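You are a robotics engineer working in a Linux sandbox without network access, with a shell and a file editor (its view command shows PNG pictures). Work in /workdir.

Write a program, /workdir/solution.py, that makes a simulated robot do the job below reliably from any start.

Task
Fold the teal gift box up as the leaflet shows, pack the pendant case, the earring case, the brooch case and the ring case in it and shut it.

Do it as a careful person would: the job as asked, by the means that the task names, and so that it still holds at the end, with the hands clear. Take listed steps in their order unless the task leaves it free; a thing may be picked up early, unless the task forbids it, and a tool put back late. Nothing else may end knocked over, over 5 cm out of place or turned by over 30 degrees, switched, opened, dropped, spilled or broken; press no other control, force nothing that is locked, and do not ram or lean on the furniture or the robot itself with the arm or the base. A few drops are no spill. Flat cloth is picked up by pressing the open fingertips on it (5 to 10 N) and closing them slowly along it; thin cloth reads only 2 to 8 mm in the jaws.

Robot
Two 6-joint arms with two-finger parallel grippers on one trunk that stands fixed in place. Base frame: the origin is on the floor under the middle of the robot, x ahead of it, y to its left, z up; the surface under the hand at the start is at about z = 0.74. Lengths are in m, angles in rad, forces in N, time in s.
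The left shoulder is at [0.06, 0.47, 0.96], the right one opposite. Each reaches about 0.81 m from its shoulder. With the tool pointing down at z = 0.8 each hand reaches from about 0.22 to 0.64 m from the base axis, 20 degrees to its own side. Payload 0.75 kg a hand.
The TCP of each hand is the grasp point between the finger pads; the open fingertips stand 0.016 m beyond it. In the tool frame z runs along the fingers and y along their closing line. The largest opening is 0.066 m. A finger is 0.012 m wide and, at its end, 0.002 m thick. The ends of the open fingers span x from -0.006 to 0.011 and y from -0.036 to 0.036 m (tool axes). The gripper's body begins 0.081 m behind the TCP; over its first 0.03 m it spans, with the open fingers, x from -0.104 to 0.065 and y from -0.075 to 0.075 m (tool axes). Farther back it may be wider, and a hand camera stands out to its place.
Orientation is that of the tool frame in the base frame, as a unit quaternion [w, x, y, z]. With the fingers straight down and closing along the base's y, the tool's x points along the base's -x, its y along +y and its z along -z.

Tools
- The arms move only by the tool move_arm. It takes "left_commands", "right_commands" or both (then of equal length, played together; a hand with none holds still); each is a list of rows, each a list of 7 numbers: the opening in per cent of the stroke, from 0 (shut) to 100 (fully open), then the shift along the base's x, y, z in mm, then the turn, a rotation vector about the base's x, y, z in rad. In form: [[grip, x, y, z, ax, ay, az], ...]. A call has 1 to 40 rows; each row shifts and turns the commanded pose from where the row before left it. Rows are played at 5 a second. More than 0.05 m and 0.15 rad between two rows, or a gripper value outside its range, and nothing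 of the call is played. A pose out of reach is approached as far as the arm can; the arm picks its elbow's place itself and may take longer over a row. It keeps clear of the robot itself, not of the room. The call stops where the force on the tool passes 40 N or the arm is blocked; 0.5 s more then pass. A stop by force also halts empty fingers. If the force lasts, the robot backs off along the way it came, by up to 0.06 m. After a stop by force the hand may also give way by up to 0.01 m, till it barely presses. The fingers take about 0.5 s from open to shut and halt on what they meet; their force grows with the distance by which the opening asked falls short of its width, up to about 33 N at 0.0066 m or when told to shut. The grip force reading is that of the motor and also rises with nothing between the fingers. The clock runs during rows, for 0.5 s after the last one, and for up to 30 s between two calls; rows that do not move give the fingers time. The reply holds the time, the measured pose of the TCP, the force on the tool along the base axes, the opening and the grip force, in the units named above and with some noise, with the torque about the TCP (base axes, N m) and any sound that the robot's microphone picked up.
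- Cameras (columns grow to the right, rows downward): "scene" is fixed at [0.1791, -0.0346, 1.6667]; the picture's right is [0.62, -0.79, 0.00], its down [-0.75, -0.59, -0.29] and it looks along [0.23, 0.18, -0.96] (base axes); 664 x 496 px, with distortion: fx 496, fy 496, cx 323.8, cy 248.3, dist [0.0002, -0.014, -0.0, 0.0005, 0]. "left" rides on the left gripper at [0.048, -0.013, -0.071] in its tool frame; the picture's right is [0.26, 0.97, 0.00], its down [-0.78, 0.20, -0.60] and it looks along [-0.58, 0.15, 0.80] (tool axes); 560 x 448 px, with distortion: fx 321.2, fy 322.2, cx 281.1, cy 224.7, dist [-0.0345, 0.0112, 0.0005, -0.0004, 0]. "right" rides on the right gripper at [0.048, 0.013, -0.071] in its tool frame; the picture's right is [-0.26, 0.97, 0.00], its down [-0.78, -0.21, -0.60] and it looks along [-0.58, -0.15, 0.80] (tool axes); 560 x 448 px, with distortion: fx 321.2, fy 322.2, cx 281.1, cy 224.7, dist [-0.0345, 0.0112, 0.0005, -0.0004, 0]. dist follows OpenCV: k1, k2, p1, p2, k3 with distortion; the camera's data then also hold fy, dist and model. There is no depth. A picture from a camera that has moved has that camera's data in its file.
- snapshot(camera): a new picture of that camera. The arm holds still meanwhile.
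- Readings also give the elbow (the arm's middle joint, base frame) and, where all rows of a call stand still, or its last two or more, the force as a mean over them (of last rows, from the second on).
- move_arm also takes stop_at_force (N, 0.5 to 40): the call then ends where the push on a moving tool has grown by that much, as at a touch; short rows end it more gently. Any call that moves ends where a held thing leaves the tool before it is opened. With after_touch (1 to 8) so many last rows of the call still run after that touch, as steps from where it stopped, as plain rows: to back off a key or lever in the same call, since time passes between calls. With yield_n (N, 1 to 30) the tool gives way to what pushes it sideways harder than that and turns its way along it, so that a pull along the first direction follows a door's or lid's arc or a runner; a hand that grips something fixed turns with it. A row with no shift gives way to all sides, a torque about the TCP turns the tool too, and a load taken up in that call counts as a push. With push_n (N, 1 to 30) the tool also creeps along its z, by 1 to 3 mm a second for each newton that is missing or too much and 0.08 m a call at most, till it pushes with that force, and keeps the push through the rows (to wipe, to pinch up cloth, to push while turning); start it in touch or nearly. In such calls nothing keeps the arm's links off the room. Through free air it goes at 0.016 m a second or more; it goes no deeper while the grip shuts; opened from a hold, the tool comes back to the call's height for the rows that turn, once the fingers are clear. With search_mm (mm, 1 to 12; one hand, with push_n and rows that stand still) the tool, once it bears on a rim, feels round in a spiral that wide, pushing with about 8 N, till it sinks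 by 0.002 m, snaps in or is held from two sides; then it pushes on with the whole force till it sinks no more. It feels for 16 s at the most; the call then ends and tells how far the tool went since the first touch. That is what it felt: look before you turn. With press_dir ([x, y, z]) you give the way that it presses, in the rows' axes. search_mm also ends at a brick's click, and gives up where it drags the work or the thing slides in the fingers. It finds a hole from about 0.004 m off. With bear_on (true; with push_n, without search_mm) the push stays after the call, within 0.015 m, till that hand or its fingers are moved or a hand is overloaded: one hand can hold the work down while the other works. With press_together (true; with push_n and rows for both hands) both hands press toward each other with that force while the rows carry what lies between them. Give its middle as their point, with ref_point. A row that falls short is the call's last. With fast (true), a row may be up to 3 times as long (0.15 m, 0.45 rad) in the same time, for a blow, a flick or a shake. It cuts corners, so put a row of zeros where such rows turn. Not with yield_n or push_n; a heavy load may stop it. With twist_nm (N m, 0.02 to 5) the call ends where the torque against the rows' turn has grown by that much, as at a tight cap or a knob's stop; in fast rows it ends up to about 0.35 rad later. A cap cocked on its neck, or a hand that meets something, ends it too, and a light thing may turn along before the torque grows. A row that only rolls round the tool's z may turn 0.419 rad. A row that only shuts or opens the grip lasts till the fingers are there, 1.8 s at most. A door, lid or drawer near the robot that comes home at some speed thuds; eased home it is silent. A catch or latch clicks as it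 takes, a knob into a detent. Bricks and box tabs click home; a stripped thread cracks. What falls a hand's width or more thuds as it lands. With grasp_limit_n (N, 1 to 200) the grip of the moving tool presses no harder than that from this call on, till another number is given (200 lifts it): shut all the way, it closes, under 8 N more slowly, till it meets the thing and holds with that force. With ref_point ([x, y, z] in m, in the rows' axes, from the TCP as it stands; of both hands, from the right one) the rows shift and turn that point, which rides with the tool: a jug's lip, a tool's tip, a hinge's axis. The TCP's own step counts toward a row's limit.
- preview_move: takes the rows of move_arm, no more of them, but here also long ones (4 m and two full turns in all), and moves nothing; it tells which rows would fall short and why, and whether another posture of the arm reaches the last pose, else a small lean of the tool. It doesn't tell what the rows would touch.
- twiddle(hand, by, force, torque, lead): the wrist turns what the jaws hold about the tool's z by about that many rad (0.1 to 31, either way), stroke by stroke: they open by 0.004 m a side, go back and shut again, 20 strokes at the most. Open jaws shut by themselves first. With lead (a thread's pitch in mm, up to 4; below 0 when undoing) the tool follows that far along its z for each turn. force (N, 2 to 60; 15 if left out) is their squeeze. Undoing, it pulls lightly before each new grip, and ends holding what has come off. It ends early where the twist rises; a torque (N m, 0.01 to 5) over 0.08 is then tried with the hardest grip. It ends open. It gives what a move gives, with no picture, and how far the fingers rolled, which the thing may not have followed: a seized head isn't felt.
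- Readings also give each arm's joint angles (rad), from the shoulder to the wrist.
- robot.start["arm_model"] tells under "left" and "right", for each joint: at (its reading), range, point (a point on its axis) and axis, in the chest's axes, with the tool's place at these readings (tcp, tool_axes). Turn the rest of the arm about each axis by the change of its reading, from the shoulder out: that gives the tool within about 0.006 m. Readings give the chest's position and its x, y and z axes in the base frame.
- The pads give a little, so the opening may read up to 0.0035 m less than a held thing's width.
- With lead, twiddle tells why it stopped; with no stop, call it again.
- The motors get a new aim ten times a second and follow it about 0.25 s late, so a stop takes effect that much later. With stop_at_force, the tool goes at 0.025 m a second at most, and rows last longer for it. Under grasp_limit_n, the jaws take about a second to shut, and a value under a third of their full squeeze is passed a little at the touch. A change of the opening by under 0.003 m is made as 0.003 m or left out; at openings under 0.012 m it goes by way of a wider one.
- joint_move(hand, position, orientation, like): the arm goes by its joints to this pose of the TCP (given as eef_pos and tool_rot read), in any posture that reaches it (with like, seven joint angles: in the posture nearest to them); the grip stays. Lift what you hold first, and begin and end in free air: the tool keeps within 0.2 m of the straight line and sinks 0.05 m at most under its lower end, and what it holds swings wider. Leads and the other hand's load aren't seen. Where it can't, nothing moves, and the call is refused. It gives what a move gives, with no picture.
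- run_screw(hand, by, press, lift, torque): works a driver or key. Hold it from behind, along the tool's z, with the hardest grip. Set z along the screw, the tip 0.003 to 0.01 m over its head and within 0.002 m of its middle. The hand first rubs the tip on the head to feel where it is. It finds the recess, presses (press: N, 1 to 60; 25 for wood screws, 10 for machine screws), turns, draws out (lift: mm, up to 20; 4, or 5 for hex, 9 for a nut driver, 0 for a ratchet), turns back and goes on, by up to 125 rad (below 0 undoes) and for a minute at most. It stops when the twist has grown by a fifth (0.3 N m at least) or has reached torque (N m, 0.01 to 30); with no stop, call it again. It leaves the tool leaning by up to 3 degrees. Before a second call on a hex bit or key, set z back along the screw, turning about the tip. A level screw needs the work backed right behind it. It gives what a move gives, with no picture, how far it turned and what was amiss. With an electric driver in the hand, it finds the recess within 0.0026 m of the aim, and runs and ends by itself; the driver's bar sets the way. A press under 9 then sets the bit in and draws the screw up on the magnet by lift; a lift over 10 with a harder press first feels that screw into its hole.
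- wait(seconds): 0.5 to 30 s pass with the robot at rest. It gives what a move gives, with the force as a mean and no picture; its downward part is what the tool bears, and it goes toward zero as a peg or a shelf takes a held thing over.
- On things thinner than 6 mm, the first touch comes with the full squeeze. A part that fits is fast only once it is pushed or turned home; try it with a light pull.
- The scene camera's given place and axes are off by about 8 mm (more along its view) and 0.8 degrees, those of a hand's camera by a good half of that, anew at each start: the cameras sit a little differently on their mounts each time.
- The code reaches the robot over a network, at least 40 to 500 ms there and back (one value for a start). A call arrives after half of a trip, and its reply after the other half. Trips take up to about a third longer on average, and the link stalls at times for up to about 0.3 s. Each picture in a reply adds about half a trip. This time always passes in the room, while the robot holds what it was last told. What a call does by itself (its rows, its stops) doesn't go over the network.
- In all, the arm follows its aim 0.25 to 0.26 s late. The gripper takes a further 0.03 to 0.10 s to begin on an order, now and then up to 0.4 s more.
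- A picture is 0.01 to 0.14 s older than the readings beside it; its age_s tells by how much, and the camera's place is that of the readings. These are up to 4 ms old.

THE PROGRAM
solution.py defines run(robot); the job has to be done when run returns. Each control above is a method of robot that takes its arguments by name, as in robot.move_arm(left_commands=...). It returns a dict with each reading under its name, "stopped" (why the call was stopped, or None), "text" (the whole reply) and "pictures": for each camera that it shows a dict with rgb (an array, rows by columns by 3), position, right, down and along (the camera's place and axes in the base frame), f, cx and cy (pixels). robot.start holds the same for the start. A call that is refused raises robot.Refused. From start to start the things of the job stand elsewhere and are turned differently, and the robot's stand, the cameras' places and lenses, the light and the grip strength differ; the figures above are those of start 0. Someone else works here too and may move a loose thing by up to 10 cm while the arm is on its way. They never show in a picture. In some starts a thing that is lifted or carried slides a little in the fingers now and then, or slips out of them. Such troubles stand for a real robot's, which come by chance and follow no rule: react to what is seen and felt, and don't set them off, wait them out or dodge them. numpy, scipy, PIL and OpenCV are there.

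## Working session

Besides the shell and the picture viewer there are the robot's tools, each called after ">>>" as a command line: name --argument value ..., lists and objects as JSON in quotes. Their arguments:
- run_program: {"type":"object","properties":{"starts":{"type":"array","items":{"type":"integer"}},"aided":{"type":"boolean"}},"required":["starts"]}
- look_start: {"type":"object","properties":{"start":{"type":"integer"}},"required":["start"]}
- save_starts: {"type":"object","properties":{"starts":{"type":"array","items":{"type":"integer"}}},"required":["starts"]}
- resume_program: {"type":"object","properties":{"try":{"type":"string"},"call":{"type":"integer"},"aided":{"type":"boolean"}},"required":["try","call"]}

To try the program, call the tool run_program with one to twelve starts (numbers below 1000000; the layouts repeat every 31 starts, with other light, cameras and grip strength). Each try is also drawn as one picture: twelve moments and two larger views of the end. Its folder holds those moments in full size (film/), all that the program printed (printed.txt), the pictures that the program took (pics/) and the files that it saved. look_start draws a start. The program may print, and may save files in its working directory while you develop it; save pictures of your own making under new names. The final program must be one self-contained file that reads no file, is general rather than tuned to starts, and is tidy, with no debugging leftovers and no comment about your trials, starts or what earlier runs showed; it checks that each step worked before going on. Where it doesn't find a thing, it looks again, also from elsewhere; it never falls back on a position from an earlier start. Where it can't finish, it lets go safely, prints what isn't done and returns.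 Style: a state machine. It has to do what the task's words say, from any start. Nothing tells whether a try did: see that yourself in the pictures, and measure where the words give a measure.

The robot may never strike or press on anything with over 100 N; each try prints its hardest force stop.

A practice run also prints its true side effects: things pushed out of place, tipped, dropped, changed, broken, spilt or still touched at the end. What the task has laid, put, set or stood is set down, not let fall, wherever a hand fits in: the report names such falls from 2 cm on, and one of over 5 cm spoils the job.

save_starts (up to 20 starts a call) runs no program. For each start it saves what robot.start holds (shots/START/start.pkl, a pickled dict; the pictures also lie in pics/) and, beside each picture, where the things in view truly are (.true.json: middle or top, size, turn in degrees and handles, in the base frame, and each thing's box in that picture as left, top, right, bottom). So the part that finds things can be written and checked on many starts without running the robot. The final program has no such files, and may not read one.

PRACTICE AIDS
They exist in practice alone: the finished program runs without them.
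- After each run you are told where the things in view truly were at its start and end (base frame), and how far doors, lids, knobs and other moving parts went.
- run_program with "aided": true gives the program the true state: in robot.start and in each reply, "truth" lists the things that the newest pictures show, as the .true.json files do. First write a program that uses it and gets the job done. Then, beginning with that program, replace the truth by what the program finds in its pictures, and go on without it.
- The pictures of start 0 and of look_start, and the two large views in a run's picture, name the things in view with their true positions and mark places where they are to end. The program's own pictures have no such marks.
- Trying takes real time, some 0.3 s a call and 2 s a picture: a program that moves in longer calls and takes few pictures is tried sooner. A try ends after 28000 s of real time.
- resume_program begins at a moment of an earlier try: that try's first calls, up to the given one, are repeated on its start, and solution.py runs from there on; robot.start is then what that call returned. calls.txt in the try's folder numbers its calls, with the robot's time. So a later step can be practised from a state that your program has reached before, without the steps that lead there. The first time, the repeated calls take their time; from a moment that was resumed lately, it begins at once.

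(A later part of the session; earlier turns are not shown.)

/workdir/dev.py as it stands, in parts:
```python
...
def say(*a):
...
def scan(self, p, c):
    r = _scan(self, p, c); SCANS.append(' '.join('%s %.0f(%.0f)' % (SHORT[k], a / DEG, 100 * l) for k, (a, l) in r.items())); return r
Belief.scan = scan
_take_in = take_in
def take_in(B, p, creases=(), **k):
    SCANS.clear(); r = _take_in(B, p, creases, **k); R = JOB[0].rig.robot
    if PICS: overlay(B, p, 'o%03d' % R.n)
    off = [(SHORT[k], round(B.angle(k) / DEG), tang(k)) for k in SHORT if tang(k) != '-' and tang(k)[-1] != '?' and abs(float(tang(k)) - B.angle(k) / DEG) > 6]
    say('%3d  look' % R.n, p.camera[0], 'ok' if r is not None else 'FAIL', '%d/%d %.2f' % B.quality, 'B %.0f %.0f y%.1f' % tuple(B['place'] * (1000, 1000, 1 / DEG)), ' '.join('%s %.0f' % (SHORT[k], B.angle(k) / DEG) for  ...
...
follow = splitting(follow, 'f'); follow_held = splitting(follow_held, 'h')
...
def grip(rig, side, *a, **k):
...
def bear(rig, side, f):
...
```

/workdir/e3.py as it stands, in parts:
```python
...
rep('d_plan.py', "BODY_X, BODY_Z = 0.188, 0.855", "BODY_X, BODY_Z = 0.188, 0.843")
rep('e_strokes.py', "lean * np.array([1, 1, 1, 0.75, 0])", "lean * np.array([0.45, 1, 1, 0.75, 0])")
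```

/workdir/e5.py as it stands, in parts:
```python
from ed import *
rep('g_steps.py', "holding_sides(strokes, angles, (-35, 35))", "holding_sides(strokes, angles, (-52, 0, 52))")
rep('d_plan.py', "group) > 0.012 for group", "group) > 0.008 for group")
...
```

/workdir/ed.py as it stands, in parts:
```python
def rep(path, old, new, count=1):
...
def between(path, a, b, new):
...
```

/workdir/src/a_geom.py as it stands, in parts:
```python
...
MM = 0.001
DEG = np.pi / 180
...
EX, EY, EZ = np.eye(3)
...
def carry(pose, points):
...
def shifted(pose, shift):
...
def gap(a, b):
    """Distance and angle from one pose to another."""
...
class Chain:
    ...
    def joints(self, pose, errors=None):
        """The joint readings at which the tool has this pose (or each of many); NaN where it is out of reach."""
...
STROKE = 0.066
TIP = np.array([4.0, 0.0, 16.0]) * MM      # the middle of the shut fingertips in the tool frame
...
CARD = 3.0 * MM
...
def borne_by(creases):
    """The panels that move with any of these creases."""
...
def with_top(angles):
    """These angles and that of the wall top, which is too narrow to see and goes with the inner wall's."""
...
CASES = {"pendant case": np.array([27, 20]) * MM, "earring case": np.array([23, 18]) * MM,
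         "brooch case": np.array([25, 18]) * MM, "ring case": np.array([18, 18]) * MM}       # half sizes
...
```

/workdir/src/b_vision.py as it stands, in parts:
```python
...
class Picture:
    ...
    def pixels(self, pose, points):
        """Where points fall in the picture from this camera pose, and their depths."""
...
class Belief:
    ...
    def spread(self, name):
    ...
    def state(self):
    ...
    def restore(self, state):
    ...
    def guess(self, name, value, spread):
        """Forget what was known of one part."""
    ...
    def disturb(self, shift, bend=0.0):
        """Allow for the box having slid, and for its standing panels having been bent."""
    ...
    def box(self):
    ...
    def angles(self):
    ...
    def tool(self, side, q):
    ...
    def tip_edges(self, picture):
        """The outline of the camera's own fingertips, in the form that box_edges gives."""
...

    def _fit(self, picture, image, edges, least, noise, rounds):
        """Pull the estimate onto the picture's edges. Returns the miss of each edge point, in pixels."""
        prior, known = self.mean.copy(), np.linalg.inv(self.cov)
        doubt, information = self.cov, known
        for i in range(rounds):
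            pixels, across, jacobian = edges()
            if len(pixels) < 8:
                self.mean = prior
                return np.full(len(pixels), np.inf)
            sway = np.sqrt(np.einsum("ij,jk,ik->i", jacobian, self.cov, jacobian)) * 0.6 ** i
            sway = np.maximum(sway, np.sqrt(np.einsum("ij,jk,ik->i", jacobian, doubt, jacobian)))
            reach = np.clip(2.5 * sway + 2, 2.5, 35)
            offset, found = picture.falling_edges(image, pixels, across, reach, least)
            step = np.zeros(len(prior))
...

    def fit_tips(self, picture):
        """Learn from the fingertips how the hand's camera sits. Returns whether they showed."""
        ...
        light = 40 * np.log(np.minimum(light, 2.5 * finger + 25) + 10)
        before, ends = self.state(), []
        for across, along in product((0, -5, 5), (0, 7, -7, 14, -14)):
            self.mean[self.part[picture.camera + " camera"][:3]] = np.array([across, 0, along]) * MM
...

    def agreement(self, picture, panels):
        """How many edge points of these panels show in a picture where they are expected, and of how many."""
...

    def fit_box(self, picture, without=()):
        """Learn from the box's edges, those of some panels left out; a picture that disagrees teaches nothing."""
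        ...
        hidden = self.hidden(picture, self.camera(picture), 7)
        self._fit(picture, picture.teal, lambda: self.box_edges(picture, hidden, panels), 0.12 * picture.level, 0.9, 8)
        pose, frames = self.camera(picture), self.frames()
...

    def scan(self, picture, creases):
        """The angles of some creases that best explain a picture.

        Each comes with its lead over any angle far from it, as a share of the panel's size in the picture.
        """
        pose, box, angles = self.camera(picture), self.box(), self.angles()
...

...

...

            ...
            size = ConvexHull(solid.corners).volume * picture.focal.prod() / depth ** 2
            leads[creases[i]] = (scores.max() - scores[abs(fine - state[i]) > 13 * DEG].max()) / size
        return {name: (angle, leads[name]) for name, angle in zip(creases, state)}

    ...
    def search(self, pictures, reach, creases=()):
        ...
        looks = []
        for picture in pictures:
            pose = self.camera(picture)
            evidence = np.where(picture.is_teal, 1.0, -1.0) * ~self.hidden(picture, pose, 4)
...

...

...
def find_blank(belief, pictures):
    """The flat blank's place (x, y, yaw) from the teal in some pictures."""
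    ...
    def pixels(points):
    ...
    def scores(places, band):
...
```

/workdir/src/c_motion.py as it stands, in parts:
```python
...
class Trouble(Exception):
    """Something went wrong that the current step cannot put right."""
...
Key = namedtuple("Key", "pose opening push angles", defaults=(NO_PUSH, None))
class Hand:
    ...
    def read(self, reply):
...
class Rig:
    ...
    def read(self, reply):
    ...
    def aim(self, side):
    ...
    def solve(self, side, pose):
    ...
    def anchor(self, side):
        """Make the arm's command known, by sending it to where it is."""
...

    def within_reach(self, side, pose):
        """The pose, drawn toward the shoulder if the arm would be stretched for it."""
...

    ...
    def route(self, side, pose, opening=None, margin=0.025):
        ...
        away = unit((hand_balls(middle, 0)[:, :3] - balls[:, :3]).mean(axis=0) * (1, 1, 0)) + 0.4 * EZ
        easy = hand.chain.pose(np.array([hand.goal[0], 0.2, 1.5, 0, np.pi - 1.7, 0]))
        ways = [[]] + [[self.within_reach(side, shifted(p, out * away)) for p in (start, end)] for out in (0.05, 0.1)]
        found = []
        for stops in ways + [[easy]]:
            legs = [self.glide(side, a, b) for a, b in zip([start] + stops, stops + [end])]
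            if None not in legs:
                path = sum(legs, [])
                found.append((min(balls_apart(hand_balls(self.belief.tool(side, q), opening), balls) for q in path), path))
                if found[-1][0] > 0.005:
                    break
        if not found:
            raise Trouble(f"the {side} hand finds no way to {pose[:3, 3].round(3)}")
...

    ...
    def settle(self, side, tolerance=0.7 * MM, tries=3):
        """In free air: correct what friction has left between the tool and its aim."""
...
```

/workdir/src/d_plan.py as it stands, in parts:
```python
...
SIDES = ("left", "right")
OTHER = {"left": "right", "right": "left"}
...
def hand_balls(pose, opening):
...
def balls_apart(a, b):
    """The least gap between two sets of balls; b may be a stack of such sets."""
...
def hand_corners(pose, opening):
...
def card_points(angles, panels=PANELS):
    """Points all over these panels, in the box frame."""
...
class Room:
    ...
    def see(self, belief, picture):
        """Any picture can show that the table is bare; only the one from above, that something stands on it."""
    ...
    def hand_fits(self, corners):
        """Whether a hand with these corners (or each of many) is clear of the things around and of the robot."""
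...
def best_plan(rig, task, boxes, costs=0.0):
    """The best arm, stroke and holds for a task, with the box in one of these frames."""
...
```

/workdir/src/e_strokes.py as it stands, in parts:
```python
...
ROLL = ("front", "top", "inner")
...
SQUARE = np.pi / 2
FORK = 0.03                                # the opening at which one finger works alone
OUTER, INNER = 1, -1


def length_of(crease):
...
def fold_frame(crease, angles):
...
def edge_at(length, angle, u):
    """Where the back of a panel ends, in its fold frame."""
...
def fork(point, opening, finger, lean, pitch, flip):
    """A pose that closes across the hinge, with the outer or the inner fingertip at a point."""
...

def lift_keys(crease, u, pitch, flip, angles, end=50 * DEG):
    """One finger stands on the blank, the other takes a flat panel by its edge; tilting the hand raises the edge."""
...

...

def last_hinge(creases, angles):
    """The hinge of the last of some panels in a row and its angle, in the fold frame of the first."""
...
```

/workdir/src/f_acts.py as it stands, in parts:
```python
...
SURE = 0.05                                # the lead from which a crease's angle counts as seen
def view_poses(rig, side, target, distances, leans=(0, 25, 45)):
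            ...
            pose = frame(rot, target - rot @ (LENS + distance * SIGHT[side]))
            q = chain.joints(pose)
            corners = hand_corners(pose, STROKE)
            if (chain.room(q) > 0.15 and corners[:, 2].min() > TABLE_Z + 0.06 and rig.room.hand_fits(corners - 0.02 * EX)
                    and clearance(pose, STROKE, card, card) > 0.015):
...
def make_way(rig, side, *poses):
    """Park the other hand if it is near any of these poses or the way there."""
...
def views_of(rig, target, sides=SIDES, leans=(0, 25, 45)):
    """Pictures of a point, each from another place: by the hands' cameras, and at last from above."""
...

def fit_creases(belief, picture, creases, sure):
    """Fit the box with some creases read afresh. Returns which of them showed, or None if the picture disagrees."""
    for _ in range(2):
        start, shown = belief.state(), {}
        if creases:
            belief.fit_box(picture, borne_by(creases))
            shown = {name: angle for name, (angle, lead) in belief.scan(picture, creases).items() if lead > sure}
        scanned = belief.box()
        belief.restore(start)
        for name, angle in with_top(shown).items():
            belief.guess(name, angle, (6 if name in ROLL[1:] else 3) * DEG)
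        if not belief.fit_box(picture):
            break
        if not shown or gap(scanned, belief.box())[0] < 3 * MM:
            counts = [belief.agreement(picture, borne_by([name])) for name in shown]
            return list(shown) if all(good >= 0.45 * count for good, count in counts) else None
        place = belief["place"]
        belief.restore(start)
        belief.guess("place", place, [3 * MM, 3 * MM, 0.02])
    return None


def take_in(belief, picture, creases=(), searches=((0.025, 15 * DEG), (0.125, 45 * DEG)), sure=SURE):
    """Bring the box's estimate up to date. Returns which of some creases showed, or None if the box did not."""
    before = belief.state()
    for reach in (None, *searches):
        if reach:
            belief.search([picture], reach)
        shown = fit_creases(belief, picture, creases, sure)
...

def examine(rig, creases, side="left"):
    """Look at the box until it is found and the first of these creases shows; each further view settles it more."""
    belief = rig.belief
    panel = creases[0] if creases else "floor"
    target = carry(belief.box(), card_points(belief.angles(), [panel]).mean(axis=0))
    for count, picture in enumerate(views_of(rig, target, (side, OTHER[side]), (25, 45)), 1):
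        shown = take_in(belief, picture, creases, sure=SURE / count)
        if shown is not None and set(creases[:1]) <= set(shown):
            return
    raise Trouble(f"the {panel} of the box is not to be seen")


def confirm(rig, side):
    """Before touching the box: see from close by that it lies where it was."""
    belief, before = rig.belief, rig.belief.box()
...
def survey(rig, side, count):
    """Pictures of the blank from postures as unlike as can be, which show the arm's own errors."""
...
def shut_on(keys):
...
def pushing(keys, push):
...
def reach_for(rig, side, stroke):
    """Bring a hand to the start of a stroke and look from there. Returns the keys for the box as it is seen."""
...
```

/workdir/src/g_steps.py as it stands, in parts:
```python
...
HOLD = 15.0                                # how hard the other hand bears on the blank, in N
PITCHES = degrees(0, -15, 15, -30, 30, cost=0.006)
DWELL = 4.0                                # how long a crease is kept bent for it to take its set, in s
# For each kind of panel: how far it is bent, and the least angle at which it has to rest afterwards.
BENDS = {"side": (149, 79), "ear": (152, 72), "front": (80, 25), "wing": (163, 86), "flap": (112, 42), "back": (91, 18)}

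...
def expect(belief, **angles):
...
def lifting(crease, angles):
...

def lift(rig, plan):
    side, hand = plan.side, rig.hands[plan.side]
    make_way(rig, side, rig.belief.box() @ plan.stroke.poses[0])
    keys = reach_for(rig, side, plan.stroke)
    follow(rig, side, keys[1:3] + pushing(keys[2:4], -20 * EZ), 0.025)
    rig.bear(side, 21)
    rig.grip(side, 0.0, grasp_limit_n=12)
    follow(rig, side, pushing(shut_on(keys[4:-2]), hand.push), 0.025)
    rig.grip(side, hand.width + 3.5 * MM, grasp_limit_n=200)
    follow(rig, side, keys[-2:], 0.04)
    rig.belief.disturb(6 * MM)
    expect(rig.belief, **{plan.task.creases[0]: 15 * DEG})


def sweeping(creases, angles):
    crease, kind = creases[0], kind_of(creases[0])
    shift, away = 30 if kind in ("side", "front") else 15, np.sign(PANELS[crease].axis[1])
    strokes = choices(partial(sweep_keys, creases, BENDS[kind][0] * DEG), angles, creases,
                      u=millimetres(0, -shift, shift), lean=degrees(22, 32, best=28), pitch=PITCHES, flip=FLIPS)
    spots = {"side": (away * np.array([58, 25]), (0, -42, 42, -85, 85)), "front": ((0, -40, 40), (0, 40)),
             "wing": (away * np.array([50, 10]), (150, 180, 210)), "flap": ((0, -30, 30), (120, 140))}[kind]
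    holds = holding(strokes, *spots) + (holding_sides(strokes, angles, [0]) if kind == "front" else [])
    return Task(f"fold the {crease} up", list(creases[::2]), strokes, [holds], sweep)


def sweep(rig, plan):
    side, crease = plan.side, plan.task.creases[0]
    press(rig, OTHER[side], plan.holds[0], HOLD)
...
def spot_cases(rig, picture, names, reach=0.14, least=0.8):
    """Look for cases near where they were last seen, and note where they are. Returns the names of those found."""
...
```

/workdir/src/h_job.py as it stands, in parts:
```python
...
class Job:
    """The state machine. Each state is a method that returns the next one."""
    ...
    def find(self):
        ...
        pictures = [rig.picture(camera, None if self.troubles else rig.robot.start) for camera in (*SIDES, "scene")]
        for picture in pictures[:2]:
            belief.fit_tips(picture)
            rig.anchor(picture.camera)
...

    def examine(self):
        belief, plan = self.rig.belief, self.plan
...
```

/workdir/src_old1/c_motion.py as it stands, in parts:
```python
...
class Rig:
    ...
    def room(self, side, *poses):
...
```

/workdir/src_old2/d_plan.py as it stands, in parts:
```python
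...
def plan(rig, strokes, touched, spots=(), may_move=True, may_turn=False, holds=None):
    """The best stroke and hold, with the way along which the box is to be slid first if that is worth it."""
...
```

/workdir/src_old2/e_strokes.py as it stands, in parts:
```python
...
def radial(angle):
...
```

```bash
cd /workdir; python3 - <<'E'
from ed import *
rep('b_vision.py','''    def _fit(self, picture, image, edges, least, noise, rounds):
        """Pull the estimate onto the picture's edges. Returns the miss of each edge point, in pixels."""
        prior, known = self.mean.copy(), np.linalg.inv(self.cov)
        doubt, information = self.cov, known
        for i in range(rounds):''','''    def _fit(self, picture, image, edges, least, noise, nudge=0.0):
        """Pull the estimate onto the picture's edges. Returns the miss of each edge point, in pixels."""
        prior, known = self.mean.copy(), np.linalg.inv(self.cov)
        doubt, information, self.mean = self.cov, known, prior + nudge
        for i in range(8):''')
rep('b_vision.py','0.12 * picture.level, 0.9, 8)','0.12 * picture.level, 0.9)')
between('b_vision.py','        before, ends = self.state(), []\n        for across','    def agreement(','''        before, nudge = self.state(), np.zeros(len(self.mean))
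        for across, along in product((0, -5, 5), (0, 7, -7, 14, -14)):
            nudge[self.part[picture.camera + " camera"][:3]] = across * MM, 0, along * MM
            if np.mean(self._fit(picture, light, lambda: self.tip_edges(picture), 4, 1.0, nudge) < 1.2) > 0.82:
                return True
            self.restore(before)
        return False

''')
# scan: also the lead over the believed angle
rep('b_vision.py','''        Each comes with its lead over any angle far from it, as a share of the panel's size in the picture.
''','''        Each comes with its leads over any angle far from it and over the believed one, as shares of the panel's size
        in the picture.
''')
rep('b_vision.py','''            leads[creases[i]] = (scores.max() - scores[abs(fine - state[i]) > 13 * DEG].max()) / size
        return {name: (angle, leads[name]) for name, angle in zip(creases, state)}''','''            rivals = abs(fine - state[i]) > 13 * DEG, abs(fine - np.clip(angles[creases[i]], 0, fine[-1])) < 7 * DEG
            leads[creases[i]] = [(scores.max() - scores[rival].max()) / size for rival in rivals]
        return {name: (angle, *leads[name]) for name, angle in zip(creases, state)}''')
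between('f_acts.py','def fit_creases(','def take_in(','''def fit_creases(belief, picture, creases, sure):
    """Fit the box with some creases read afresh. Returns which of them showed, or None if the picture disagrees."""
    for _ in range(2):
        start, readings = belief.state(), {}
        if creases:
            belief.fit_box(picture, borne_by(creases))
            readings = belief.scan(picture, creases)
        shown = [name for name, (_, lead, _) in readings.items() if lead > sure]
        anew = {name: angle for name, (angle, _, news) in readings.items() if name in shown or news > SURE}
        scanned = belief.box()
        belief.restore(start)
        for name, angle in with_top(anew).items():
            belief.guess(name, angle, (10 if name not in shown else 6 if name in ROLL[1:] else 3) * DEG)
        if not belief.fit_box(picture):
            break
        if not anew or gap(scanned, belief.box())[0] < 3 * MM:
            counts = {name: belief.agreement(picture, borne_by([name])) for name in creases}
            if any(counts[name][0] < 0.45 * counts[name][1] for name in anew):
                break
            return [name for name, (good, count) in counts.items() if name in shown
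                    or (good >= max(15, 0.8 * count) and belief.spread(name)[0] < 2 * DEG and name not in ROLL)]
        place = belief["place"]
        belief.restore(start)
        belief.guess("place", place, [3 * MM, 3 * MM, 0.02])
    return None


''')
between('f_acts.py','def examine(','def confirm(','''def examine(rig, creases, side="left"):
    """Look at the box until it is found and the first of these creases shows; each further view settles it more."""
    belief, found = rig.belief, False
    target = carry(belief.box(), card_points(belief.angles(), creases[:1] or ["floor"]).mean(axis=0))
    for count, picture in enumerate(views_of(rig, target, (side, OTHER[side]), (25, 45)), 1):
        shown = take_in(belief, picture, creases, sure=SURE / count)
        found |= shown is not None
        if shown is not None and set(creases[:1]) <= set(shown):
            break
    if not found:
        raise Trouble("the box is not to be seen")


''')
rep('f_acts.py','''            q = chain.joints(pose)
            corners = hand_corners(pose, STROKE)
            if (chain.room(q) > 0.15 and corners''','''            q = chain.joints(pose)
            corners = hand_corners(pose, STROKE)
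            if (chain.room(q) > 0.2 and corners''')
# route: by the joints where no straight line can be followed
rep('c_motion.py','''    def within_reach(self, side, pose):''','''    def swivel(self, side, start, end):
        """Joints from one pose to another, each turning evenly and the shoulder lifting the hand where it would sink."""
        first, last = self.solve(side, start), self.solve(side, end)
        floor = min(hand_corners(pose, STROKE)[:, 2].min() for pose in (start, end)) - 0.01
        shares = np.linspace(0, 1, int(np.nan_to_num(abs(last - first).sum()) / 0.12) + 3)[1:, None]
        for lift in (0, 0.15, 0.3, 0.5):
            path = first + shares * (last - first) - lift * np.sin(np.pi * shares) * np.eye(6)[1]
            corners = np.array([hand_corners(self.belief.tool(side, q), STROKE) for q in np.nan_to_num(path)])
            if self.hands[side].chain.room(path).min() > -0.1 and corners[..., 2].min() > floor \\
                    and self.room.hand_fits(corners).all():
                return list(path)
        return None

    def within_reach(self, side, pose):''')
between('c_motion.py','        easy = hand.chain.pose(','        if not found:','''        ways = [[]] + [[self.within_reach(side, shifted(p, out * away)) for p in (start, end)] for out in (0.05, 0.1)]
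        found = []
        for leg, stops in product((self.glide, self.swivel), ways):
            legs = [leg(side, a, b) for a, b in zip([start] + stops, stops + [end])]
            if None not in legs:
                path = sum(legs, [])
                found.append((min(balls_apart(hand_balls(self.belief.tool(side, q), opening), balls) for q in path), path))
                if found[-1][0] > 0.005:
                    break
''')
between('h_job.py','        for picture in pictures[:2]:\n            belief.fit_tips','        for picture in pictures:\n            rig.room.see','''        unsure = {picture.camera for picture in pictures[:2] if not belief.fit_tips(picture)}
        for side in SIDES:
            rig.anchor(side)
        belief.guess("place", find_blank(belief, pictures), [0.02, 0.02, 0.06])
        if not any([belief.fit_box(picture) for picture in pictures]):
            raise Trouble("the blank is not to be seen")
        rig.room.see(belief, pictures[2])
        spot_cases(rig, pictures[2], CASES)
        pictures = []
        for side in SIDES[::-1]:
            for picture in survey(rig, side, 5):
                if side in unsure and belief.fit_tips(picture):
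                    unsure.remove(side)
                if take_in(belief, picture) is not None:
                    pictures.append(picture)
        if unsure or len(pictures) < 6:
            raise Trouble("the blank and the fingers do not show well enough")
''')
# lift
between('e_strokes.py','def lift_keys(','def last_hinge(','''def lift_keys(crease, u, pitch, flip, angles, misses=(0.0, 0.0), end=47 * DEG):
    """One finger stands on the blank, the other takes a flat panel by its edge; tilting the hand raises the edge.

    First the hand rocks onto the outer and onto the inner fingertip; `misses` is how much too high each was then read.
    """
    length, base, spare = length_of(crease), fold_frame(crease, angles), 6.5 * MM
    stand = np.array([-min(0.02, STROKE - length - spare), CARD / 2, u])

    def key(angle, spare=0.0, outer=0.0, inner=0.0):
        reach = edge_at(length, angle, u) + LIFT_GAP * radial(angle + SQUARE) - stand
        width = min(np.linalg.norm(reach) + spare, STROKE)
        outer, inner = outer + misses[0], inner + misses[1]
        pose = fork(stand + inner * EY, width, INNER, (inner - outer) / width - np.arctan2(reach[1], reach[0]), pitch, flip)
        return Key(base @ pose, width, angles={**angles, crease: angle})

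    return ([key(0, spare, *np.array(heights) * MM) for heights in ((30, 30), (6, 8), (-0.7, 3), (3, 0), (0, 0))]
            + [key(angle) for angle in np.linspace(0, end, 7)] + [key(end, STROKE, z, z) for z in (4 * MM, 30 * MM)])


''')
rep('e_strokes.py','OUTER, INNER = 1, -1\n','OUTER, INNER = 1, -1\nLIFT_GAP = 0.7 * MM                        # how high over the table a fingertip takes a flat panel\'s edge\n')
between('g_steps.py','def lift(rig, plan):','def sweeping(','''def lift(rig, plan):
    side, hand, belief = plan.side, rig.hands[plan.side], rig.belief
    make_way(rig, side, belief.box() @ plan.stroke.poses[0])
    keys = reach_for(rig, side, plan.stroke)
    tips = [TIP + plan.stroke.make.args[-1] * finger * keys[0].opening / 2 * EY for finger in (OUTER, INNER)]

    def stand(key, force):
        """Returns how much too high the outer and the inner fingertip read."""
        follow(rig, side, pushing([key], -force * EZ), 0.025)
        rig.bear(side, force)
        return (carry(rig.pose(side), tips) - carry(rig.aim(side), tips))[:, 2]

    follow(rig, side, keys[1:2])
    rig.settle(side)
    misses = np.array([stand(keys[2], 11)[0], stand(keys[3], 11)[1]])
    outer, inner = stand(plan.stroke.make(belief.angles(), misses)[4], LIFT_PRESS)
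    keys = plan.stroke.make(belief.angles(), misses - (outer - inner, 0))
    follow(rig, side, pushing(keys[4:6], hand.push), 0.025)
    rig.grip(side, 0.0, grasp_limit_n=LIFT_SQUEEZE)
    follow(rig, side, pushing(shut_on(keys[6:-2]), hand.push), 0.035)
    rig.grip(side, hand.width + 3.5 * MM, grasp_limit_n=200)
    follow(rig, side, keys[-2:], 0.04)
    belief.disturb(6 * MM)
    expect(belief, **{plan.task.creases[0]: 15 * DEG})


''')
rep('g_steps.py','PITCHES = ','LIFT_PRESS, LIFT_SQUEEZE = 21, 16\nPITCHES = ')
rep('g_steps.py','"side": (149, 79)','"side": (149, 75)')
E
sed -i 's/for k, (a, l) in r.items()/for k, (a, l, m) in r.items()/; s/%s %.0f(%.0f)'"'"' % (SHORT\[k\], a \/ DEG, 100 \* l)/%s %.0f(%.0f,%.0f)'"'"' % (SHORT[k], a \/ DEG, 100 * l, 100 * m)/' dev.py; grep -n "SCANS.append" dev.py | cut -c1-200
cat > x1.py <<'E'
Job.SETBACKS=9; Job.TRIES=1; PICS=False
TODO=['inner','left wing','right wing','flap','left side','right side']
def open_steps(job):
    while TODO:
        c=TODO.pop(0); ang=job.rig.belief.angles()
        if np.isfinite(best_plan(job.rig, lifting(c, ang), job.rig.belief.box()[None]).score): return [partial(lifting,c,ang)]
        say('skip',c)
    return []
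Job.open_steps=open_steps
_pa=plan_any
def plan_any(rig,makers,content): return _pa(rig,makers,-9)
_lk=lift_keys
def lift_keys(crease,u,pitch,flip,angles,misses=(0.,0.)):
    if misses[0]: say('   misses',np.array(misses)*1000)
    return _lk(crease,u,pitch,flip,angles,misses)
E
./mk.sh x1.py
```

```text
57:    r = _scan(self, p, c); SCANS.append(' '.join('%s %.0f(%.0f,%.0f)' % (SHORT[k], a / DEG, 100 * l, 100 * m) for k, (a, l, m) in r.items())); return r
```

>>> run_program --starts '[7,9,31,26,8,28]' --aided true

```text
start 7: the program ran to its end; ended at 549 s after 207 calls; force stops 1, the hardest at 40 N; side effects: none; picture: runs/072_start7/film.png
truly, at the start (base frame, m): teal gift box middle [0.387, 0.136, 0.741], turned -75.0 degrees; pendant case middle [0.421, -0.133, 0.752], turned 131.0 degrees; teal gift box inside top [0.389, 0.137, 0.743], turned -75.0 degrees; earring case middle [0.371, -0.068, 0.752], turned 121.0 degrees; brooch case middle [0.358, -0.182, 0.752], turned 124.0 degrees; ring case middle [0.308, -0.117, 0.752], turned 135.0 degrees; order tray middle [0.365, -0.126, 0.744], turned 127.0 degrees; teal gift box right front ear middle [0.33, 0.011, 0.741], turned to -0.0 degrees (shut 90.0, open 0.0); teal gift box right side middle [0.415, 0.033, 0.741], turned to 0.0 degrees (shut 90.0, open 0.0); teal gift box front wall middle [0.304, 0.114, 0.741], turned to -0.0 degrees (shut 90.0, open 0.0); teal gift box wall top middle [0.281, 0.108, 0.741], turned to -0.0 degrees (shut 90.0, open 0.0); teal gift box inner wall middle [0.259, 0.102, 0.741], turned to 0.0 degrees (shut 90.0, open 0.0); teal gift box right back ear middle [0.498, 0.056, 0.741], turned to 0.0 degrees (shut 90.0, open 0.0); teal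 gift box left front ear middle [0.275, 0.216, 0.741], turned to -0.0 degrees (shut 90.0, open 0.0); teal gift box left side middle [0.36, 0.239, 0.741], turned to 0.0 degrees (shut 90.0, open 0.0); teal gift box back wall middle [0.471, 0.159, 0.741], turned to -0.0 degrees (shut 90.0, open 0.0)
truly, at the end (base frame, m): teal gift box middle [0.397, 0.132, 0.741], turned -79.0 degrees; pendant case middle [0.421, -0.141, 0.752], turned 130.0 degrees; teal gift box inside top [0.399, 0.133, 0.743], turned -79.0 degrees; earring case middle [0.373, -0.075, 0.752], turned 120.0 degrees; brooch case middle [0.357, -0.188, 0.752], turned 123.0 degrees; ring case middle [0.308, -0.122, 0.752], turned 134.0 degrees; polishing cloth middle [0.458, -0.397, 0.756], its own corners [[0.374, -0.363, 0.741], [0.354, -0.445, 0.742], [0.524, -0.395, 0.741], [0.495, -0.272, 0.741]], 32% lying open; folded work t-shirt middle [0.422, 0.591, 0.769], turned -89.0 degrees; folded work t-shirt middle [0.428, 0.583, 0.749], turned -91.0 degrees; teal gift box left side middle [0.376, 0.237, 0.742], turned to 0.6 degrees (shut 90.0, open 0.0); teal gift box left front ear middle [0.29, 0.219, 0.742], turned to 0.4 degrees (shut 90.0, open 0.0); teal gift box left back ear middle [0.461, 0.254, 0.742], turned to 0.6 degrees (shut 90.0, open 0.0); teal gift box left lid wing middle [0.546, 0.26, 0.745], turned to 15.3 degrees (shut 90.0, open 0.0); order tray middle [0.365, -0.134, 0.744], turned 126.0 degrees; teal gift box front wall middle [0.312, 0.115, 0.742], turned to 0.6 degrees (shut 90.0, open 0.0); teal gift box wall top middle [0.289, 0.111, 0.742], turned to 0.8 degrees (shut 90.0, open 0.0)
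truly, parts that move: teal gift box right front ear turns from 90 (shut) to 0 (open) degrees: -0 at the start, -0 to 0.4 on the way, 0.4 at the end; teal gift box right side turns from 90 (shut) to 0 (open) degrees: 0 at the start, 0 to 9.3 on the way, 9.3 at the end; teal gift box front wall turns from 90 (shut) to 0 (open) degrees: -0 at the start, -0.1 to 0.6 on the way, 0.6 at the end; teal gift box wall top turns from 90 (shut) to 0 (open) degrees: -0 at the start, -0 to 1.4 on the way, 0.8 at the end; teal gift box inner wall turns from 90 (shut) to 0 (open) degrees: 0 at the start, -0.3 to 0.5 on the way, -0.3 at the end; teal gift box right back ear turns from 90 (shut) to 0 (open) degrees: 0 at the start, 0 to 0.5 on the way, 0.5 at the end; teal gift box left front ear turns from 90 (shut) to 0 (open) degrees: -0 at the start, -0 to 0.4 on the way, 0.4 at the end; teal gift box left side turns from 90 (shut) to 0 (open) degrees: 0 at the start, 0 to 0.6 on the way, 0.6 at the end
Not done: folding the box, packing the pendant case, packing the earring case, packing the brooch case, packing the ring case, shutting the lid (the left hand was stopped: stopped in row 5 (left hand): the force on the tool passed its limit at 40 N (the readings are from after the stop); the commanded pose is now the measured one).

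start 9: the program ran to its end; ended at 290 s after 115 calls; force stops 0; side effects: none; picture: runs/072_start9/film.png
truly, at the start (base frame, m): teal gift box middle [0.398, 0.057, 0.741], turned 7.0 degrees; pendant case middle [0.291, -0.178, 0.752], turned -76.0 degrees; teal gift box inside top [0.398, 0.058, 0.743], turned 7.0 degrees; earring case middle [0.305, -0.259, 0.752], turned -86.0 degrees; brooch case middle [0.37, -0.164, 0.752], turned -83.0 degrees; ring case middle [0.384, -0.245, 0.752], turned -72.0 degrees; order tray middle [0.337, -0.21, 0.744], turned -80.0 degrees; polishing cloth middle [0.458, -0.447, 0.756], its own corners [[0.374, -0.413, 0.741], [0.354, -0.495, 0.742], [0.524, -0.445, 0.741], [0.495, -0.322, 0.741]], 32% lying open; teal gift box left side middle [0.293, 0.044, 0.741], turned to 0.0 degrees (shut 90.0, open 0.0); teal gift box left front ear middle [0.303, -0.044, 0.741], turned to -0.0 degrees (shut 90.0, open 0.0); teal gift box left back ear middle [0.283, 0.129, 0.741], turned to 0.0 degrees (shut 90.0, open 0.0); teal gift box front wall middle [0.409, -0.03, 0.741], turned to -0.0 degrees (shut 90.0, open 0.0); teal gift box wall top middle [0.412, -0.053, 0.741], turned to -0.0 degrees (shut 90.0, open 0.0); teal gift box back wall middle [0.388, 0.143, 0.741], turned to -0.0 degrees (shut 90.0, open 0.0); teal gift box inner wall middle [0.414, -0.076, 0.741], turned to 0.0 degrees (shut 90.0, open 0.0); teal gift box left lid wing middle [0.282, 0.214, 0.741], turned to 0.0 degrees (shut 90.0, open 0.0)
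truly, at the end (base frame, m): teal gift box middle [0.393, 0.047, 0.742], turned 10.0 degrees; pendant case middle [0.292, -0.179, 0.752], turned -77.0 degrees; teal gift box inside top [0.393, 0.048, 0.743], turned 10.0 degrees; earring case middle [0.305, -0.26, 0.752], turned -87.0 degrees; brooch case middle [0.371, -0.166, 0.752], turned -84.0 degrees; ring case middle [0.384, -0.247, 0.752], turned -73.0 degrees; polishing cloth middle [0.458, -0.447, 0.756], its own corners [[0.374, -0.413, 0.741], [0.354, -0.495, 0.742], [0.524, -0.445, 0.741], [0.495, -0.322, 0.741]], 32% lying open; folded work t-shirt middle [0.422, 0.541, 0.769], turned -89.0 degrees; teal gift box lid flap middle [0.352, 0.288, 0.744], turned to 9.6 degrees (shut 90.0, open 0.0); folded work t-shirt middle [0.428, 0.533, 0.749], turned -91.0 degrees; order tray middle [0.338, -0.212, 0.744], turned -81.0 degrees; teal gift box lid middle [0.365, 0.212, 0.742], turned to -0.1 degrees (shut 90.0, open 0.0); teal gift box left lid wing middle [0.269, 0.199, 0.742], turned to 1.1 degrees (shut 90.0, open 0.0); teal gift box right lid wing middle [0.459, 0.231, 0.747], turned to 21.2 degrees (shut 90.0, open 0.0); teal gift box back wall middle [0.379, 0.132, 0.742], turned to 0.1 degrees (shut 90.0, open 0.0); teal gift box left back ear middle [0.274, 0.114, 0.743], turned to 0.4 degrees (shut 90.0, open 0.0)
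truly, parts that move: teal gift box left side turns from 90 (shut) to 0 (open) degrees: 0 at the start, 0 to 3.9 on the way, 3.9 at the end; teal gift box left front ear turns from 90 (shut) to 0 (open) degrees: -0 at the start, -0 to 0.4 on the way, 0.4 at the end; teal gift box left back ear turns from 90 (shut) to 0 (open) degrees: 0 at the start, 0 to 0.4 on the way, 0.4 at the end; teal gift box front wall turns from 90 (shut) to 0 (open) degrees: -0 at the start, -0 to 0.9 on the way, 0.9 at the end; teal gift box wall top turns from 90 (shut) to 0 (open) degrees: -0 at the start, -0 to 0.1 on the way, 0 at the end; teal gift box back wall turns from 90 (shut) to 0 (open) degrees: -0 at the start, -0.3 to 0.4 on the way, 0.1 at the end; teal gift box inner wall turns from 90 (shut) to 0 (open) degrees: 0 at the start, 0 to 0 on the way, 0 at the end; teal gift box left lid wing turns from 90 (shut) to 0 (open) degrees: 0 at the start, 0 to 1.1 on the way, 1.1 at the end
Traceback (most recent call last):
  File "solution.py", line 2542, in run
    try: job.run()
         ~~~~~~~^^
  File "solution.py", line 2299, in run
    self.report()
    ~~~~~~~~~~~^^
  File "solution.py", line 2417, in report
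    print(f"Not done: {', '.join(undone)} ({self.troubles[-1]})." if undone else "The box is folded, packed and shut.")
                                            ~~~~~~~~~~~~~^^^^
IndexError: list index out of range

start 31: the program ran to its end; ended at 205 s after 92 calls; force stops 0; side effects: none; picture: runs/072_start31/film.png
truly, at the start (base frame, m): teal gift box middle [0.368, 0.236, 0.741], turned -91.0 degrees; pendant case middle [0.354, -0.055, 0.752], turned -20.0 degrees; teal gift box inside top [0.369, 0.236, 0.743], turned -91.0 degrees; earring case middle [0.428, -0.088, 0.752], turned -30.0 degrees; brooch case middle [0.386, 0.018, 0.752], turned -27.0 degrees; ring case middle [0.461, -0.015, 0.752], turned -16.0 degrees; teal gift box back wall middle [0.454, 0.235, 0.741], turned to -0.0 degrees (shut 90.0, open 0.0); teal gift box front wall middle [0.281, 0.237, 0.741], turned to -0.0 degrees (shut 90.0, open 0.0); teal gift box right side middle [0.366, 0.13, 0.741], turned to 0.0 degrees (shut 90.0, open 0.0); teal gift box left side middle [0.369, 0.343, 0.741], turned to 0.0 degrees (shut 90.0, open 0.0); teal gift box wall top middle [0.257, 0.238, 0.741], turned to -0.0 degrees (shut 90.0, open 0.0); teal gift box right back ear middle [0.452, 0.129, 0.741], turned to 0.0 degrees (shut 90.0, open 0.0); teal gift box left back ear middle [0.455, 0.342, 0.741], turned to 0.0 degrees (shut 90.0, open 0.0); teal gift box right front ear middle [0.278, 0.131, 0.741], turned to -0.0 degrees (shut 90.0, open 0.0); teal gift box left front ear middle [0.281, 0.344, 0.741], turned to -0.0 degrees (shut 90.0, open 0.0); teal gift box lid middle [0.536, 0.235, 0.741], turned to -0.0 degrees (shut 90.0, open 0.0)
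truly, at the end (base frame, m): teal gift box middle [0.373, 0.239, 0.741], turned -90.0 degrees; pendant case middle [0.354, -0.055, 0.752], turned -20.0 degrees; teal gift box inside top [0.375, 0.239, 0.743], turned -90.0 degrees; earring case middle [0.428, -0.088, 0.752], turned -30.0 degrees; brooch case middle [0.386, 0.018, 0.752], turned -27.0 degrees; ring case middle [0.461, -0.015, 0.752], turned -16.0 degrees; teal gift box left front ear middle [0.286, 0.346, 0.744], turned to 0.1 degrees (shut 90.0, open 0.0); teal gift box left side middle [0.374, 0.345, 0.744], turned to 6.1 degrees (shut 90.0, open 0.0); polishing cloth middle [0.408, -0.297, 0.756], its own corners [[0.324, -0.263, 0.741], [0.304, -0.345, 0.742], [0.474, -0.295, 0.741], [0.445, -0.172, 0.741]], 32% lying open; teal gift box left back ear middle [0.46, 0.345, 0.744], turned to 0.3 degrees (shut 90.0, open 0.0); teal gift box front wall middle [0.287, 0.239, 0.742], turned to 0.7 degrees (shut 90.0, open 0.0); teal gift box wall top middle [0.263, 0.239, 0.742], turned to -0.0 degrees (shut 90.0, open 0.0); teal gift box inner wall middle [0.24, 0.239, 0.742], turned to 0.0 degrees (shut 90.0, open 0.0); teal gift box back wall middle [0.46, 0.239, 0.741], turned to -0.0 degrees (shut 90.0, open 0.0); teal gift box left lid wing middle [0.544, 0.335, 0.743], turned to 6.7 degrees (shut 90.0, open 0.0); folded work t-shirt middle [0.372, 0.691, 0.769], turned -89.0 degrees
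truly, parts that move: teal gift box back wall turns from 90 (shut) to 0 (open) degrees: -0 at the start, -0.6 to 0.1 on the way, -0 at the end; teal gift box front wall turns from 90 (shut) to 0 (open) degrees: -0 at the start, -0 to 0.7 on the way, 0.7 at the end; teal gift box right side turns from 90 (shut) to 0 (open) degrees: 0 at the start, 0 to 14.4 on the way, 14.4 at the end; teal gift box left side turns from 90 (shut) to 0 (open) degrees: 0 at the start, 0 to 6.1 on the way, 6.1 at the end; teal gift box wall top turns from 90 (shut) to 0 (open) degrees: -0 at the start, -0 to -0 on the way, -0 at the end; teal gift box right back ear turns from 90 (shut) to 0 (open) degrees: 0 at the start, 0 to 0.4 on the way, 0.4 at the end; teal gift box left back ear turns from 90 (shut) to 0 (open) degrees: 0 at the start, 0 to 0.3 on the way, 0.3 at the end; teal gift box right front ear turns from 90 (shut) to 0 (open) degrees: -0 at the start, -0 to 0.3 on the way, 0.3 at the end
Traceback (most recent call last):
  File "solution.py", line 2542, in run
    try: job.run()
         ~~~~~~~^^
  File "solution.py", line 2299, in run
    self.report()
    ~~~~~~~~~~~^^
  File "solution.py", line 2417, in report
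    print(f"Not done: {', '.join(undone)} ({self.troubles[-1]})." if undone else "The box is folded, packed and shut.")
                                            ~~~~~~~~~~~~~^^^^
IndexError: list index out of range

start 26: the program ran to its end; ended at 255 s after 113 calls; force stops 1, the hardest at 40 N; side effects: none; picture: runs/072_start26/film.png
truly, at the start (base frame, m): teal gift box middle [0.353, 0.188, 0.741], turned -70.0 degrees; pendant case middle [0.444, -0.025, 0.752], turned -77.0 degrees; teal gift box inside top [0.355, 0.189, 0.743], turned -70.0 degrees; earring case middle [0.457, -0.106, 0.752], turned -87.0 degrees; brooch case middle [0.523, -0.012, 0.752], turned -84.0 degrees; ring case middle [0.536, -0.093, 0.752], turned -73.0 degrees; teal gift box back wall middle [0.435, 0.218, 0.741], turned to -0.0 degrees (shut 90.0, open 0.0); teal gift box left side middle [0.317, 0.288, 0.741], turned to 0.0 degrees (shut 90.0, open 0.0); teal gift box front wall middle [0.272, 0.158, 0.741], turned to -0.0 degrees (shut 90.0, open 0.0); teal gift box right side middle [0.39, 0.088, 0.741], turned to 0.0 degrees (shut 90.0, open 0.0); teal gift box left back ear middle [0.398, 0.317, 0.741], turned to 0.0 degrees (shut 90.0, open 0.0); teal gift box right back ear middle [0.471, 0.118, 0.741], turned to 0.0 degrees (shut 90.0, open 0.0); teal gift box wall top middle [0.25, 0.15, 0.741], turned to -0.0 degrees (shut 90.0, open 0.0); teal gift box lid middle [0.511, 0.246, 0.741], turned to -0.0 degrees (shut 90.0, open 0.0); teal gift box left front ear middle [0.234, 0.257, 0.741], turned to -0.0 degrees (shut 90.0, open 0.0); teal gift box inner wall middle [0.228, 0.142, 0.741], turned to 0.0 degrees (shut 90.0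, open 0.0)
truly, at the end (base frame, m): teal gift box middle [0.373, 0.162, 0.741], turned -71.0 degrees; pendant case middle [0.444, -0.026, 0.752], turned -77.0 degrees; teal gift box inside top [0.375, 0.162, 0.743], turned -71.0 degrees; earring case middle [0.458, -0.107, 0.752], turned -87.0 degrees; brooch case middle [0.523, -0.013, 0.752], turned -83.0 degrees; ring case middle [0.537, -0.094, 0.752], turned -73.0 degrees; polishing cloth middle [0.458, -0.347, 0.756], its own corners [[0.374, -0.313, 0.741], [0.354, -0.395, 0.742], [0.524, -0.345, 0.741], [0.495, -0.222, 0.741]], 32% lying open; teal gift box left side middle [0.338, 0.262, 0.747], turned to 15.4 degrees (shut 90.0, open 0.0); teal gift box left back ear middle [0.42, 0.29, 0.747], turned to 0.3 degrees (shut 90.0, open 0.0); teal gift box left front ear middle [0.255, 0.233, 0.747], turned to -0.0 degrees (shut 90.0, open 0.0); teal gift box left lid wing middle [0.503, 0.309, 0.745], turned to 15.0 degrees (shut 90.0, open 0.0); folded work t-shirt middle [0.422, 0.641, 0.769], turned -89.0 degrees; folded work t-shirt middle [0.428, 0.633, 0.749], turned -91.0 degrees; teal gift box back wall middle [0.455, 0.191, 0.742], turned to 0.0 degrees (shut 90.0, open 0.0); teal gift box front wall middle [0.291, 0.133, 0.742], turned to 0.4 degrees (shut 90.0, open 0.0); teal gift box lid middle [0.532, 0.217, 0.742], turned to -0.0 degrees (shut 90.0, open 0.0)
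truly, parts that move: teal gift box back wall turns from 90 (shut) to 0 (open) degrees: -0 at the start, -0.3 to 0.3 on the way, 0 at the end; teal gift box left side turns from 90 (shut) to 0 (open) degrees: 0 at the start, 0 to 15.4 on the way, 15.4 at the end; teal gift box front wall turns from 90 (shut) to 0 (open) degrees: -0 at the start, -0 to 0.5 on the way, 0.4 at the end; teal gift box right side turns from 90 (shut) to 0 (open) degrees: 0 at the start, 0 to 0.5 on the way, 0.5 at the end; teal gift box left back ear turns from 90 (shut) to 0 (open) degrees: 0 at the start, 0 to 0.3 on the way, 0.3 at the end; teal gift box right back ear turns from 90 (shut) to 0 (open) degrees: 0 at the start, 0 to 0.4 on the way, 0.4 at the end; teal gift box wall top turns from 90 (shut) to 0 (open) degrees: -0 at the start, -0 to -0 on the way, -0 at the end; teal gift box lid turns from 90 (shut) to 0 (open) degrees: -0 at the start, -0.2 to 0.2 on the way, -0 at the end
Not done: folding the box, packing the pendant case, packing the earring case, packing the brooch case, packing the ring case, shutting the lid (the left hand was stopped: stopped in row 9 (left hand): the force on the tool passed its limit at 40 N (the readings are from after the stop); the commanded pose is now the measured one).

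start 8: the program ran to its end; ended at 198 s after 79 calls; force stops 0; side effects: none; picture: runs/072_start8/film.png
truly, at the start (base frame, m): teal gift box middle [0.439, 0.128, 0.741], turned -56.0 degrees; pendant case middle [0.464, -0.211, 0.752], turned 92.0 degrees; teal gift box inside top [0.44, 0.128, 0.743], turned -56.0 degrees; earring case middle [0.466, -0.129, 0.752], turned 82.0 degrees; brooch case middle [0.384, -0.209, 0.752], turned 85.0 degrees; ring case middle [0.386, -0.127, 0.752], turned 96.0 degrees; teal gift box front wall middle [0.367, 0.079, 0.741], turned to -0.0 degrees (shut 90.0, open 0.0); teal gift box wall top middle [0.347, 0.066, 0.741], turned to -0.0 degrees (shut 90.0, open 0.0); teal gift box inner wall middle [0.328, 0.054, 0.741], turned to 0.0 degrees (shut 90.0, open 0.0); teal gift box left front ear middle [0.307, 0.167, 0.741], turned to -0.0 degrees (shut 90.0, open 0.0); teal gift box left side middle [0.38, 0.216, 0.741], turned to 0.0 degrees (shut 90.0, open 0.0); teal gift box right front ear middle [0.425, -0.01, 0.741], turned to -0.0 degrees (shut 90.0, open 0.0); teal gift box right side middle [0.498, 0.039, 0.741], turned to 0.0 degrees (shut 90.0, open 0.0); order tray middle [0.425, -0.17, 0.744], turned 88.0 degrees; teal gift box back wall middle [0.511, 0.176, 0.741], turned to -0.0 degrees (shut 90.0, open 0.0); teal gift box left back ear middle [0.452, 0.264, 0.741], turned to 0.0 degrees (shut 90.0, open 0.0)
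truly, at the end (base frame, m): teal gift box middle [0.448, 0.118, 0.741], turned -58.0 degrees; pendant case middle [0.464, -0.211, 0.752], turned 92.0 degrees; teal gift box inside top [0.45, 0.119, 0.743], turned -58.0 degrees; earring case middle [0.466, -0.129, 0.752], turned 82.0 degrees; brooch case middle [0.384, -0.209, 0.752], turned 85.0 degrees; ring case middle [0.386, -0.127, 0.752], turned 96.0 degrees; folded work t-shirt middle [0.522, 0.541, 0.769], turned -89.0 degrees; teal gift box left back ear middle [0.464, 0.254, 0.745], turned to 0.1 degrees (shut 90.0, open 0.0); folded work t-shirt middle [0.528, 0.533, 0.749], turned -91.0 degrees; teal gift box left side middle [0.391, 0.208, 0.745], turned to 10.2 degrees (shut 90.0, open 0.0); polishing cloth middle [0.558, -0.447, 0.756], its own corners [[0.474, -0.413, 0.741], [0.454, -0.495, 0.742], [0.624, -0.445, 0.741], [0.595, -0.322, 0.741]], 32% lying open; teal gift box left lid wing middle [0.541, 0.291, 0.746], turned to 16.1 degrees (shut 90.0, open 0.0); teal gift box left front ear middle [0.317, 0.16, 0.745], turned to 0.3 degrees (shut 90.0, open 0.0); order tray middle [0.425, -0.17, 0.744], turned 88.0 degrees; teal gift box back wall middle [0.521, 0.165, 0.742], turned to 0.1 degrees (shut 90.0, open 0.0); teal gift box lid middle [0.59, 0.209, 0.742], turned to -0.1 degrees (shut 90.0, open 0.0)
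truly, parts that move: teal gift box front wall turns from 90 (shut) to 0 (open) degrees: -0 at the start, -0.1 to 0.5 on the way, 0.5 at the end; teal gift box wall top turns from 90 (shut) to 0 (open) degrees: -0 at the start, -0 to 1 on the way, 0.8 at the end; teal gift box inner wall turns from 90 (shut) to 0 (open) degrees: 0 at the start, -0.4 to 0 on the way, -0.4 at the end; teal gift box left front ear turns from 90 (shut) to 0 (open) degrees: -0 at the start, -0 to 0.3 on the way, 0.3 at the end; teal gift box left side turns from 90 (shut) to 0 (open) degrees: 0 at the start, 0 to 10.2 on the way, 10.2 at the end; teal gift box right front ear turns from 90 (shut) to 0 (open) degrees: -0 at the start, -0 to 0.3 on the way, 0.3 at the end; teal gift box right side turns from 90 (shut) to 0 (open) degrees: 0 at the start, 0 to 0.6 on the way, 0.6 at the end; teal gift box back wall turns from 90 (shut) to 0 (open) degrees: -0 at the start, -0.2 to 0.2 on the way, 0.1 at the end
Traceback (most recent call last):
  File "solution.py", line 2542, in run
    try: job.run()
         ~~~~~~~^^
  File "solution.py", line 2299, in run
    self.report()
    ~~~~~~~~~~~^^
  File "solution.py", line 2417, in report
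    print(f"Not done: {', '.join(undone)} ({self.troubles[-1]})." if undone else "The box is folded, packed and shut.")
                                            ~~~~~~~~~~~~~^^^^
IndexError: list index out of range

start 28: the program ran to its end; ended at 190 s after 77 calls; force stops 0; side effects: none; picture: runs/072_start28/film.png
truly, at the start (base frame, m): teal gift box middle [0.427, 0.132, 0.741], turned -65.0 degrees; pendant case middle [0.609, -0.148, 0.752], turned 93.0 degrees; teal gift box inside top [0.429, 0.133, 0.743], turned -65.0 degrees; earring case middle [0.611, -0.066, 0.752], turned 83.0 degrees; brooch case middle [0.529, -0.146, 0.752], turned 86.0 degrees; ring case middle [0.531, -0.064, 0.752], turned 97.0 degrees; teal gift box front wall middle [0.349, 0.096, 0.741], turned to -0.0 degrees (shut 90.0, open 0.0); teal gift box wall top middle [0.327, 0.086, 0.741], turned to -0.0 degrees (shut 90.0, open 0.0); teal gift box inner wall middle [0.307, 0.076, 0.741], turned to -0.0 degrees (shut 90.0, open 0.0); teal gift box left front ear middle [0.303, 0.192, 0.741], turned to -0.0 degrees (shut 90.0, open 0.0); teal gift box left side middle [0.382, 0.229, 0.741], turned to 0.0 degrees (shut 90.0, open 0.0); teal gift box right front ear middle [0.392, -0.001, 0.741], turned to -0.0 degrees (shut 90.0, open 0.0); teal gift box right side middle [0.472, 0.035, 0.741], turned to 0.0 degrees (shut 90.0, open 0.0); teal gift box back wall middle [0.506, 0.169, 0.741], turned to -0.0 degrees (shut 90.0, open 0.0); teal gift box left back ear middle [0.461, 0.265, 0.741], turned to 0.0 degrees (shut 90.0, open 0.0); teal gift box right back ear middle [0.55, 0.072, 0.741], turned to 0.0 degrees (shut 90.0, open 0.0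)
truly, at the end (base frame, m): teal gift box middle [0.454, 0.127, 0.741], turned -65.0 degrees; pendant case middle [0.609, -0.148, 0.752], turned 93.0 degrees; teal gift box inside top [0.455, 0.128, 0.743], turned -65.0 degrees; earring case middle [0.611, -0.066, 0.752], turned 83.0 degrees; brooch case middle [0.529, -0.146, 0.752], turned 86.0 degrees; ring case middle [0.531, -0.064, 0.752], turned 97.0 degrees; teal gift box left side middle [0.409, 0.223, 0.745], turned to 11.2 degrees (shut 90.0, open 0.0); teal gift box left front ear middle [0.329, 0.186, 0.746], turned to 0.4 degrees (shut 90.0, open 0.0); teal gift box left back ear middle [0.488, 0.259, 0.745], turned to 0.3 degrees (shut 90.0, open 0.0); polishing cloth middle [0.558, -0.397, 0.756], its own corners [[0.474, -0.363, 0.741], [0.454, -0.445, 0.742], [0.624, -0.395, 0.741], [0.595, -0.272, 0.741]], 32% lying open; folded work t-shirt middle [0.522, 0.591, 0.769], turned -89.0 degrees; folded work t-shirt middle [0.528, 0.583, 0.749], turned -91.0 degrees; teal gift box left lid wing middle [0.569, 0.286, 0.745], turned to 14.8 degrees (shut 90.0, open 0.0); teal gift box front wall middle [0.375, 0.09, 0.742], turned to 0.2 degrees (shut 90.0, open 0.0); teal gift box back wall middle [0.533, 0.163, 0.742], turned to 0.0 degrees (shut 90.0, open 0.0); teal gift box wall top middle [0.354, 0.081, 0.742], turned to 1.6 degrees (shut 90.0, open 0.0)
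truly, parts that move: teal gift box front wall turns from 90 (shut) to 0 (open) degrees: -0 at the start, -0.5 to 0.3 on the way, 0.2 at the end; teal gift box wall top turns from 90 (shut) to 0 (open) degrees: -0 at the start, -0 to 15.8 on the way, 1.6 at the end; teal gift box inner wall turns from 90 (shut) to 0 (open) degrees: -0 at the start, -0.1 to 16.8 on the way, 1.6 at the end; teal gift box left front ear turns from 90 (shut) to 0 (open) degrees: -0 at the start, -0 to 0.4 on the way, 0.4 at the end; teal gift box left side turns from 90 (shut) to 0 (open) degrees: 0 at the start, 0 to 11.2 on the way, 11.2 at the end; teal gift box right front ear turns from 90 (shut) to 0 (open) degrees: -0 at the start, -0 to 0.4 on the way, 0.3 at the end; teal gift box right side turns from 90 (shut) to 0 (open) degrees: 0 at the start, 0 to 0.4 on the way, 0.4 at the end; teal gift box back wall turns from 90 (shut) to 0 (open) degrees: -0 at the start, -0.1 to 0.1 on the way, 0 at the end
Traceback (most recent call last):
  File "solution.py", line 2542, in run
    try: job.run()
         ~~~~~~~^^
  File "solution.py", line 2299, in run
    self.report()
    ~~~~~~~~~~~^^
  File "solution.py", line 2417, in report
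    print(f"Not done: {', '.join(undone)} ({self.troubles[-1]})." if undone else "The box is folded, packed and shut.")
                                            ~~~~~~~~~~~~~^^^^
IndexError: list index out of range
```

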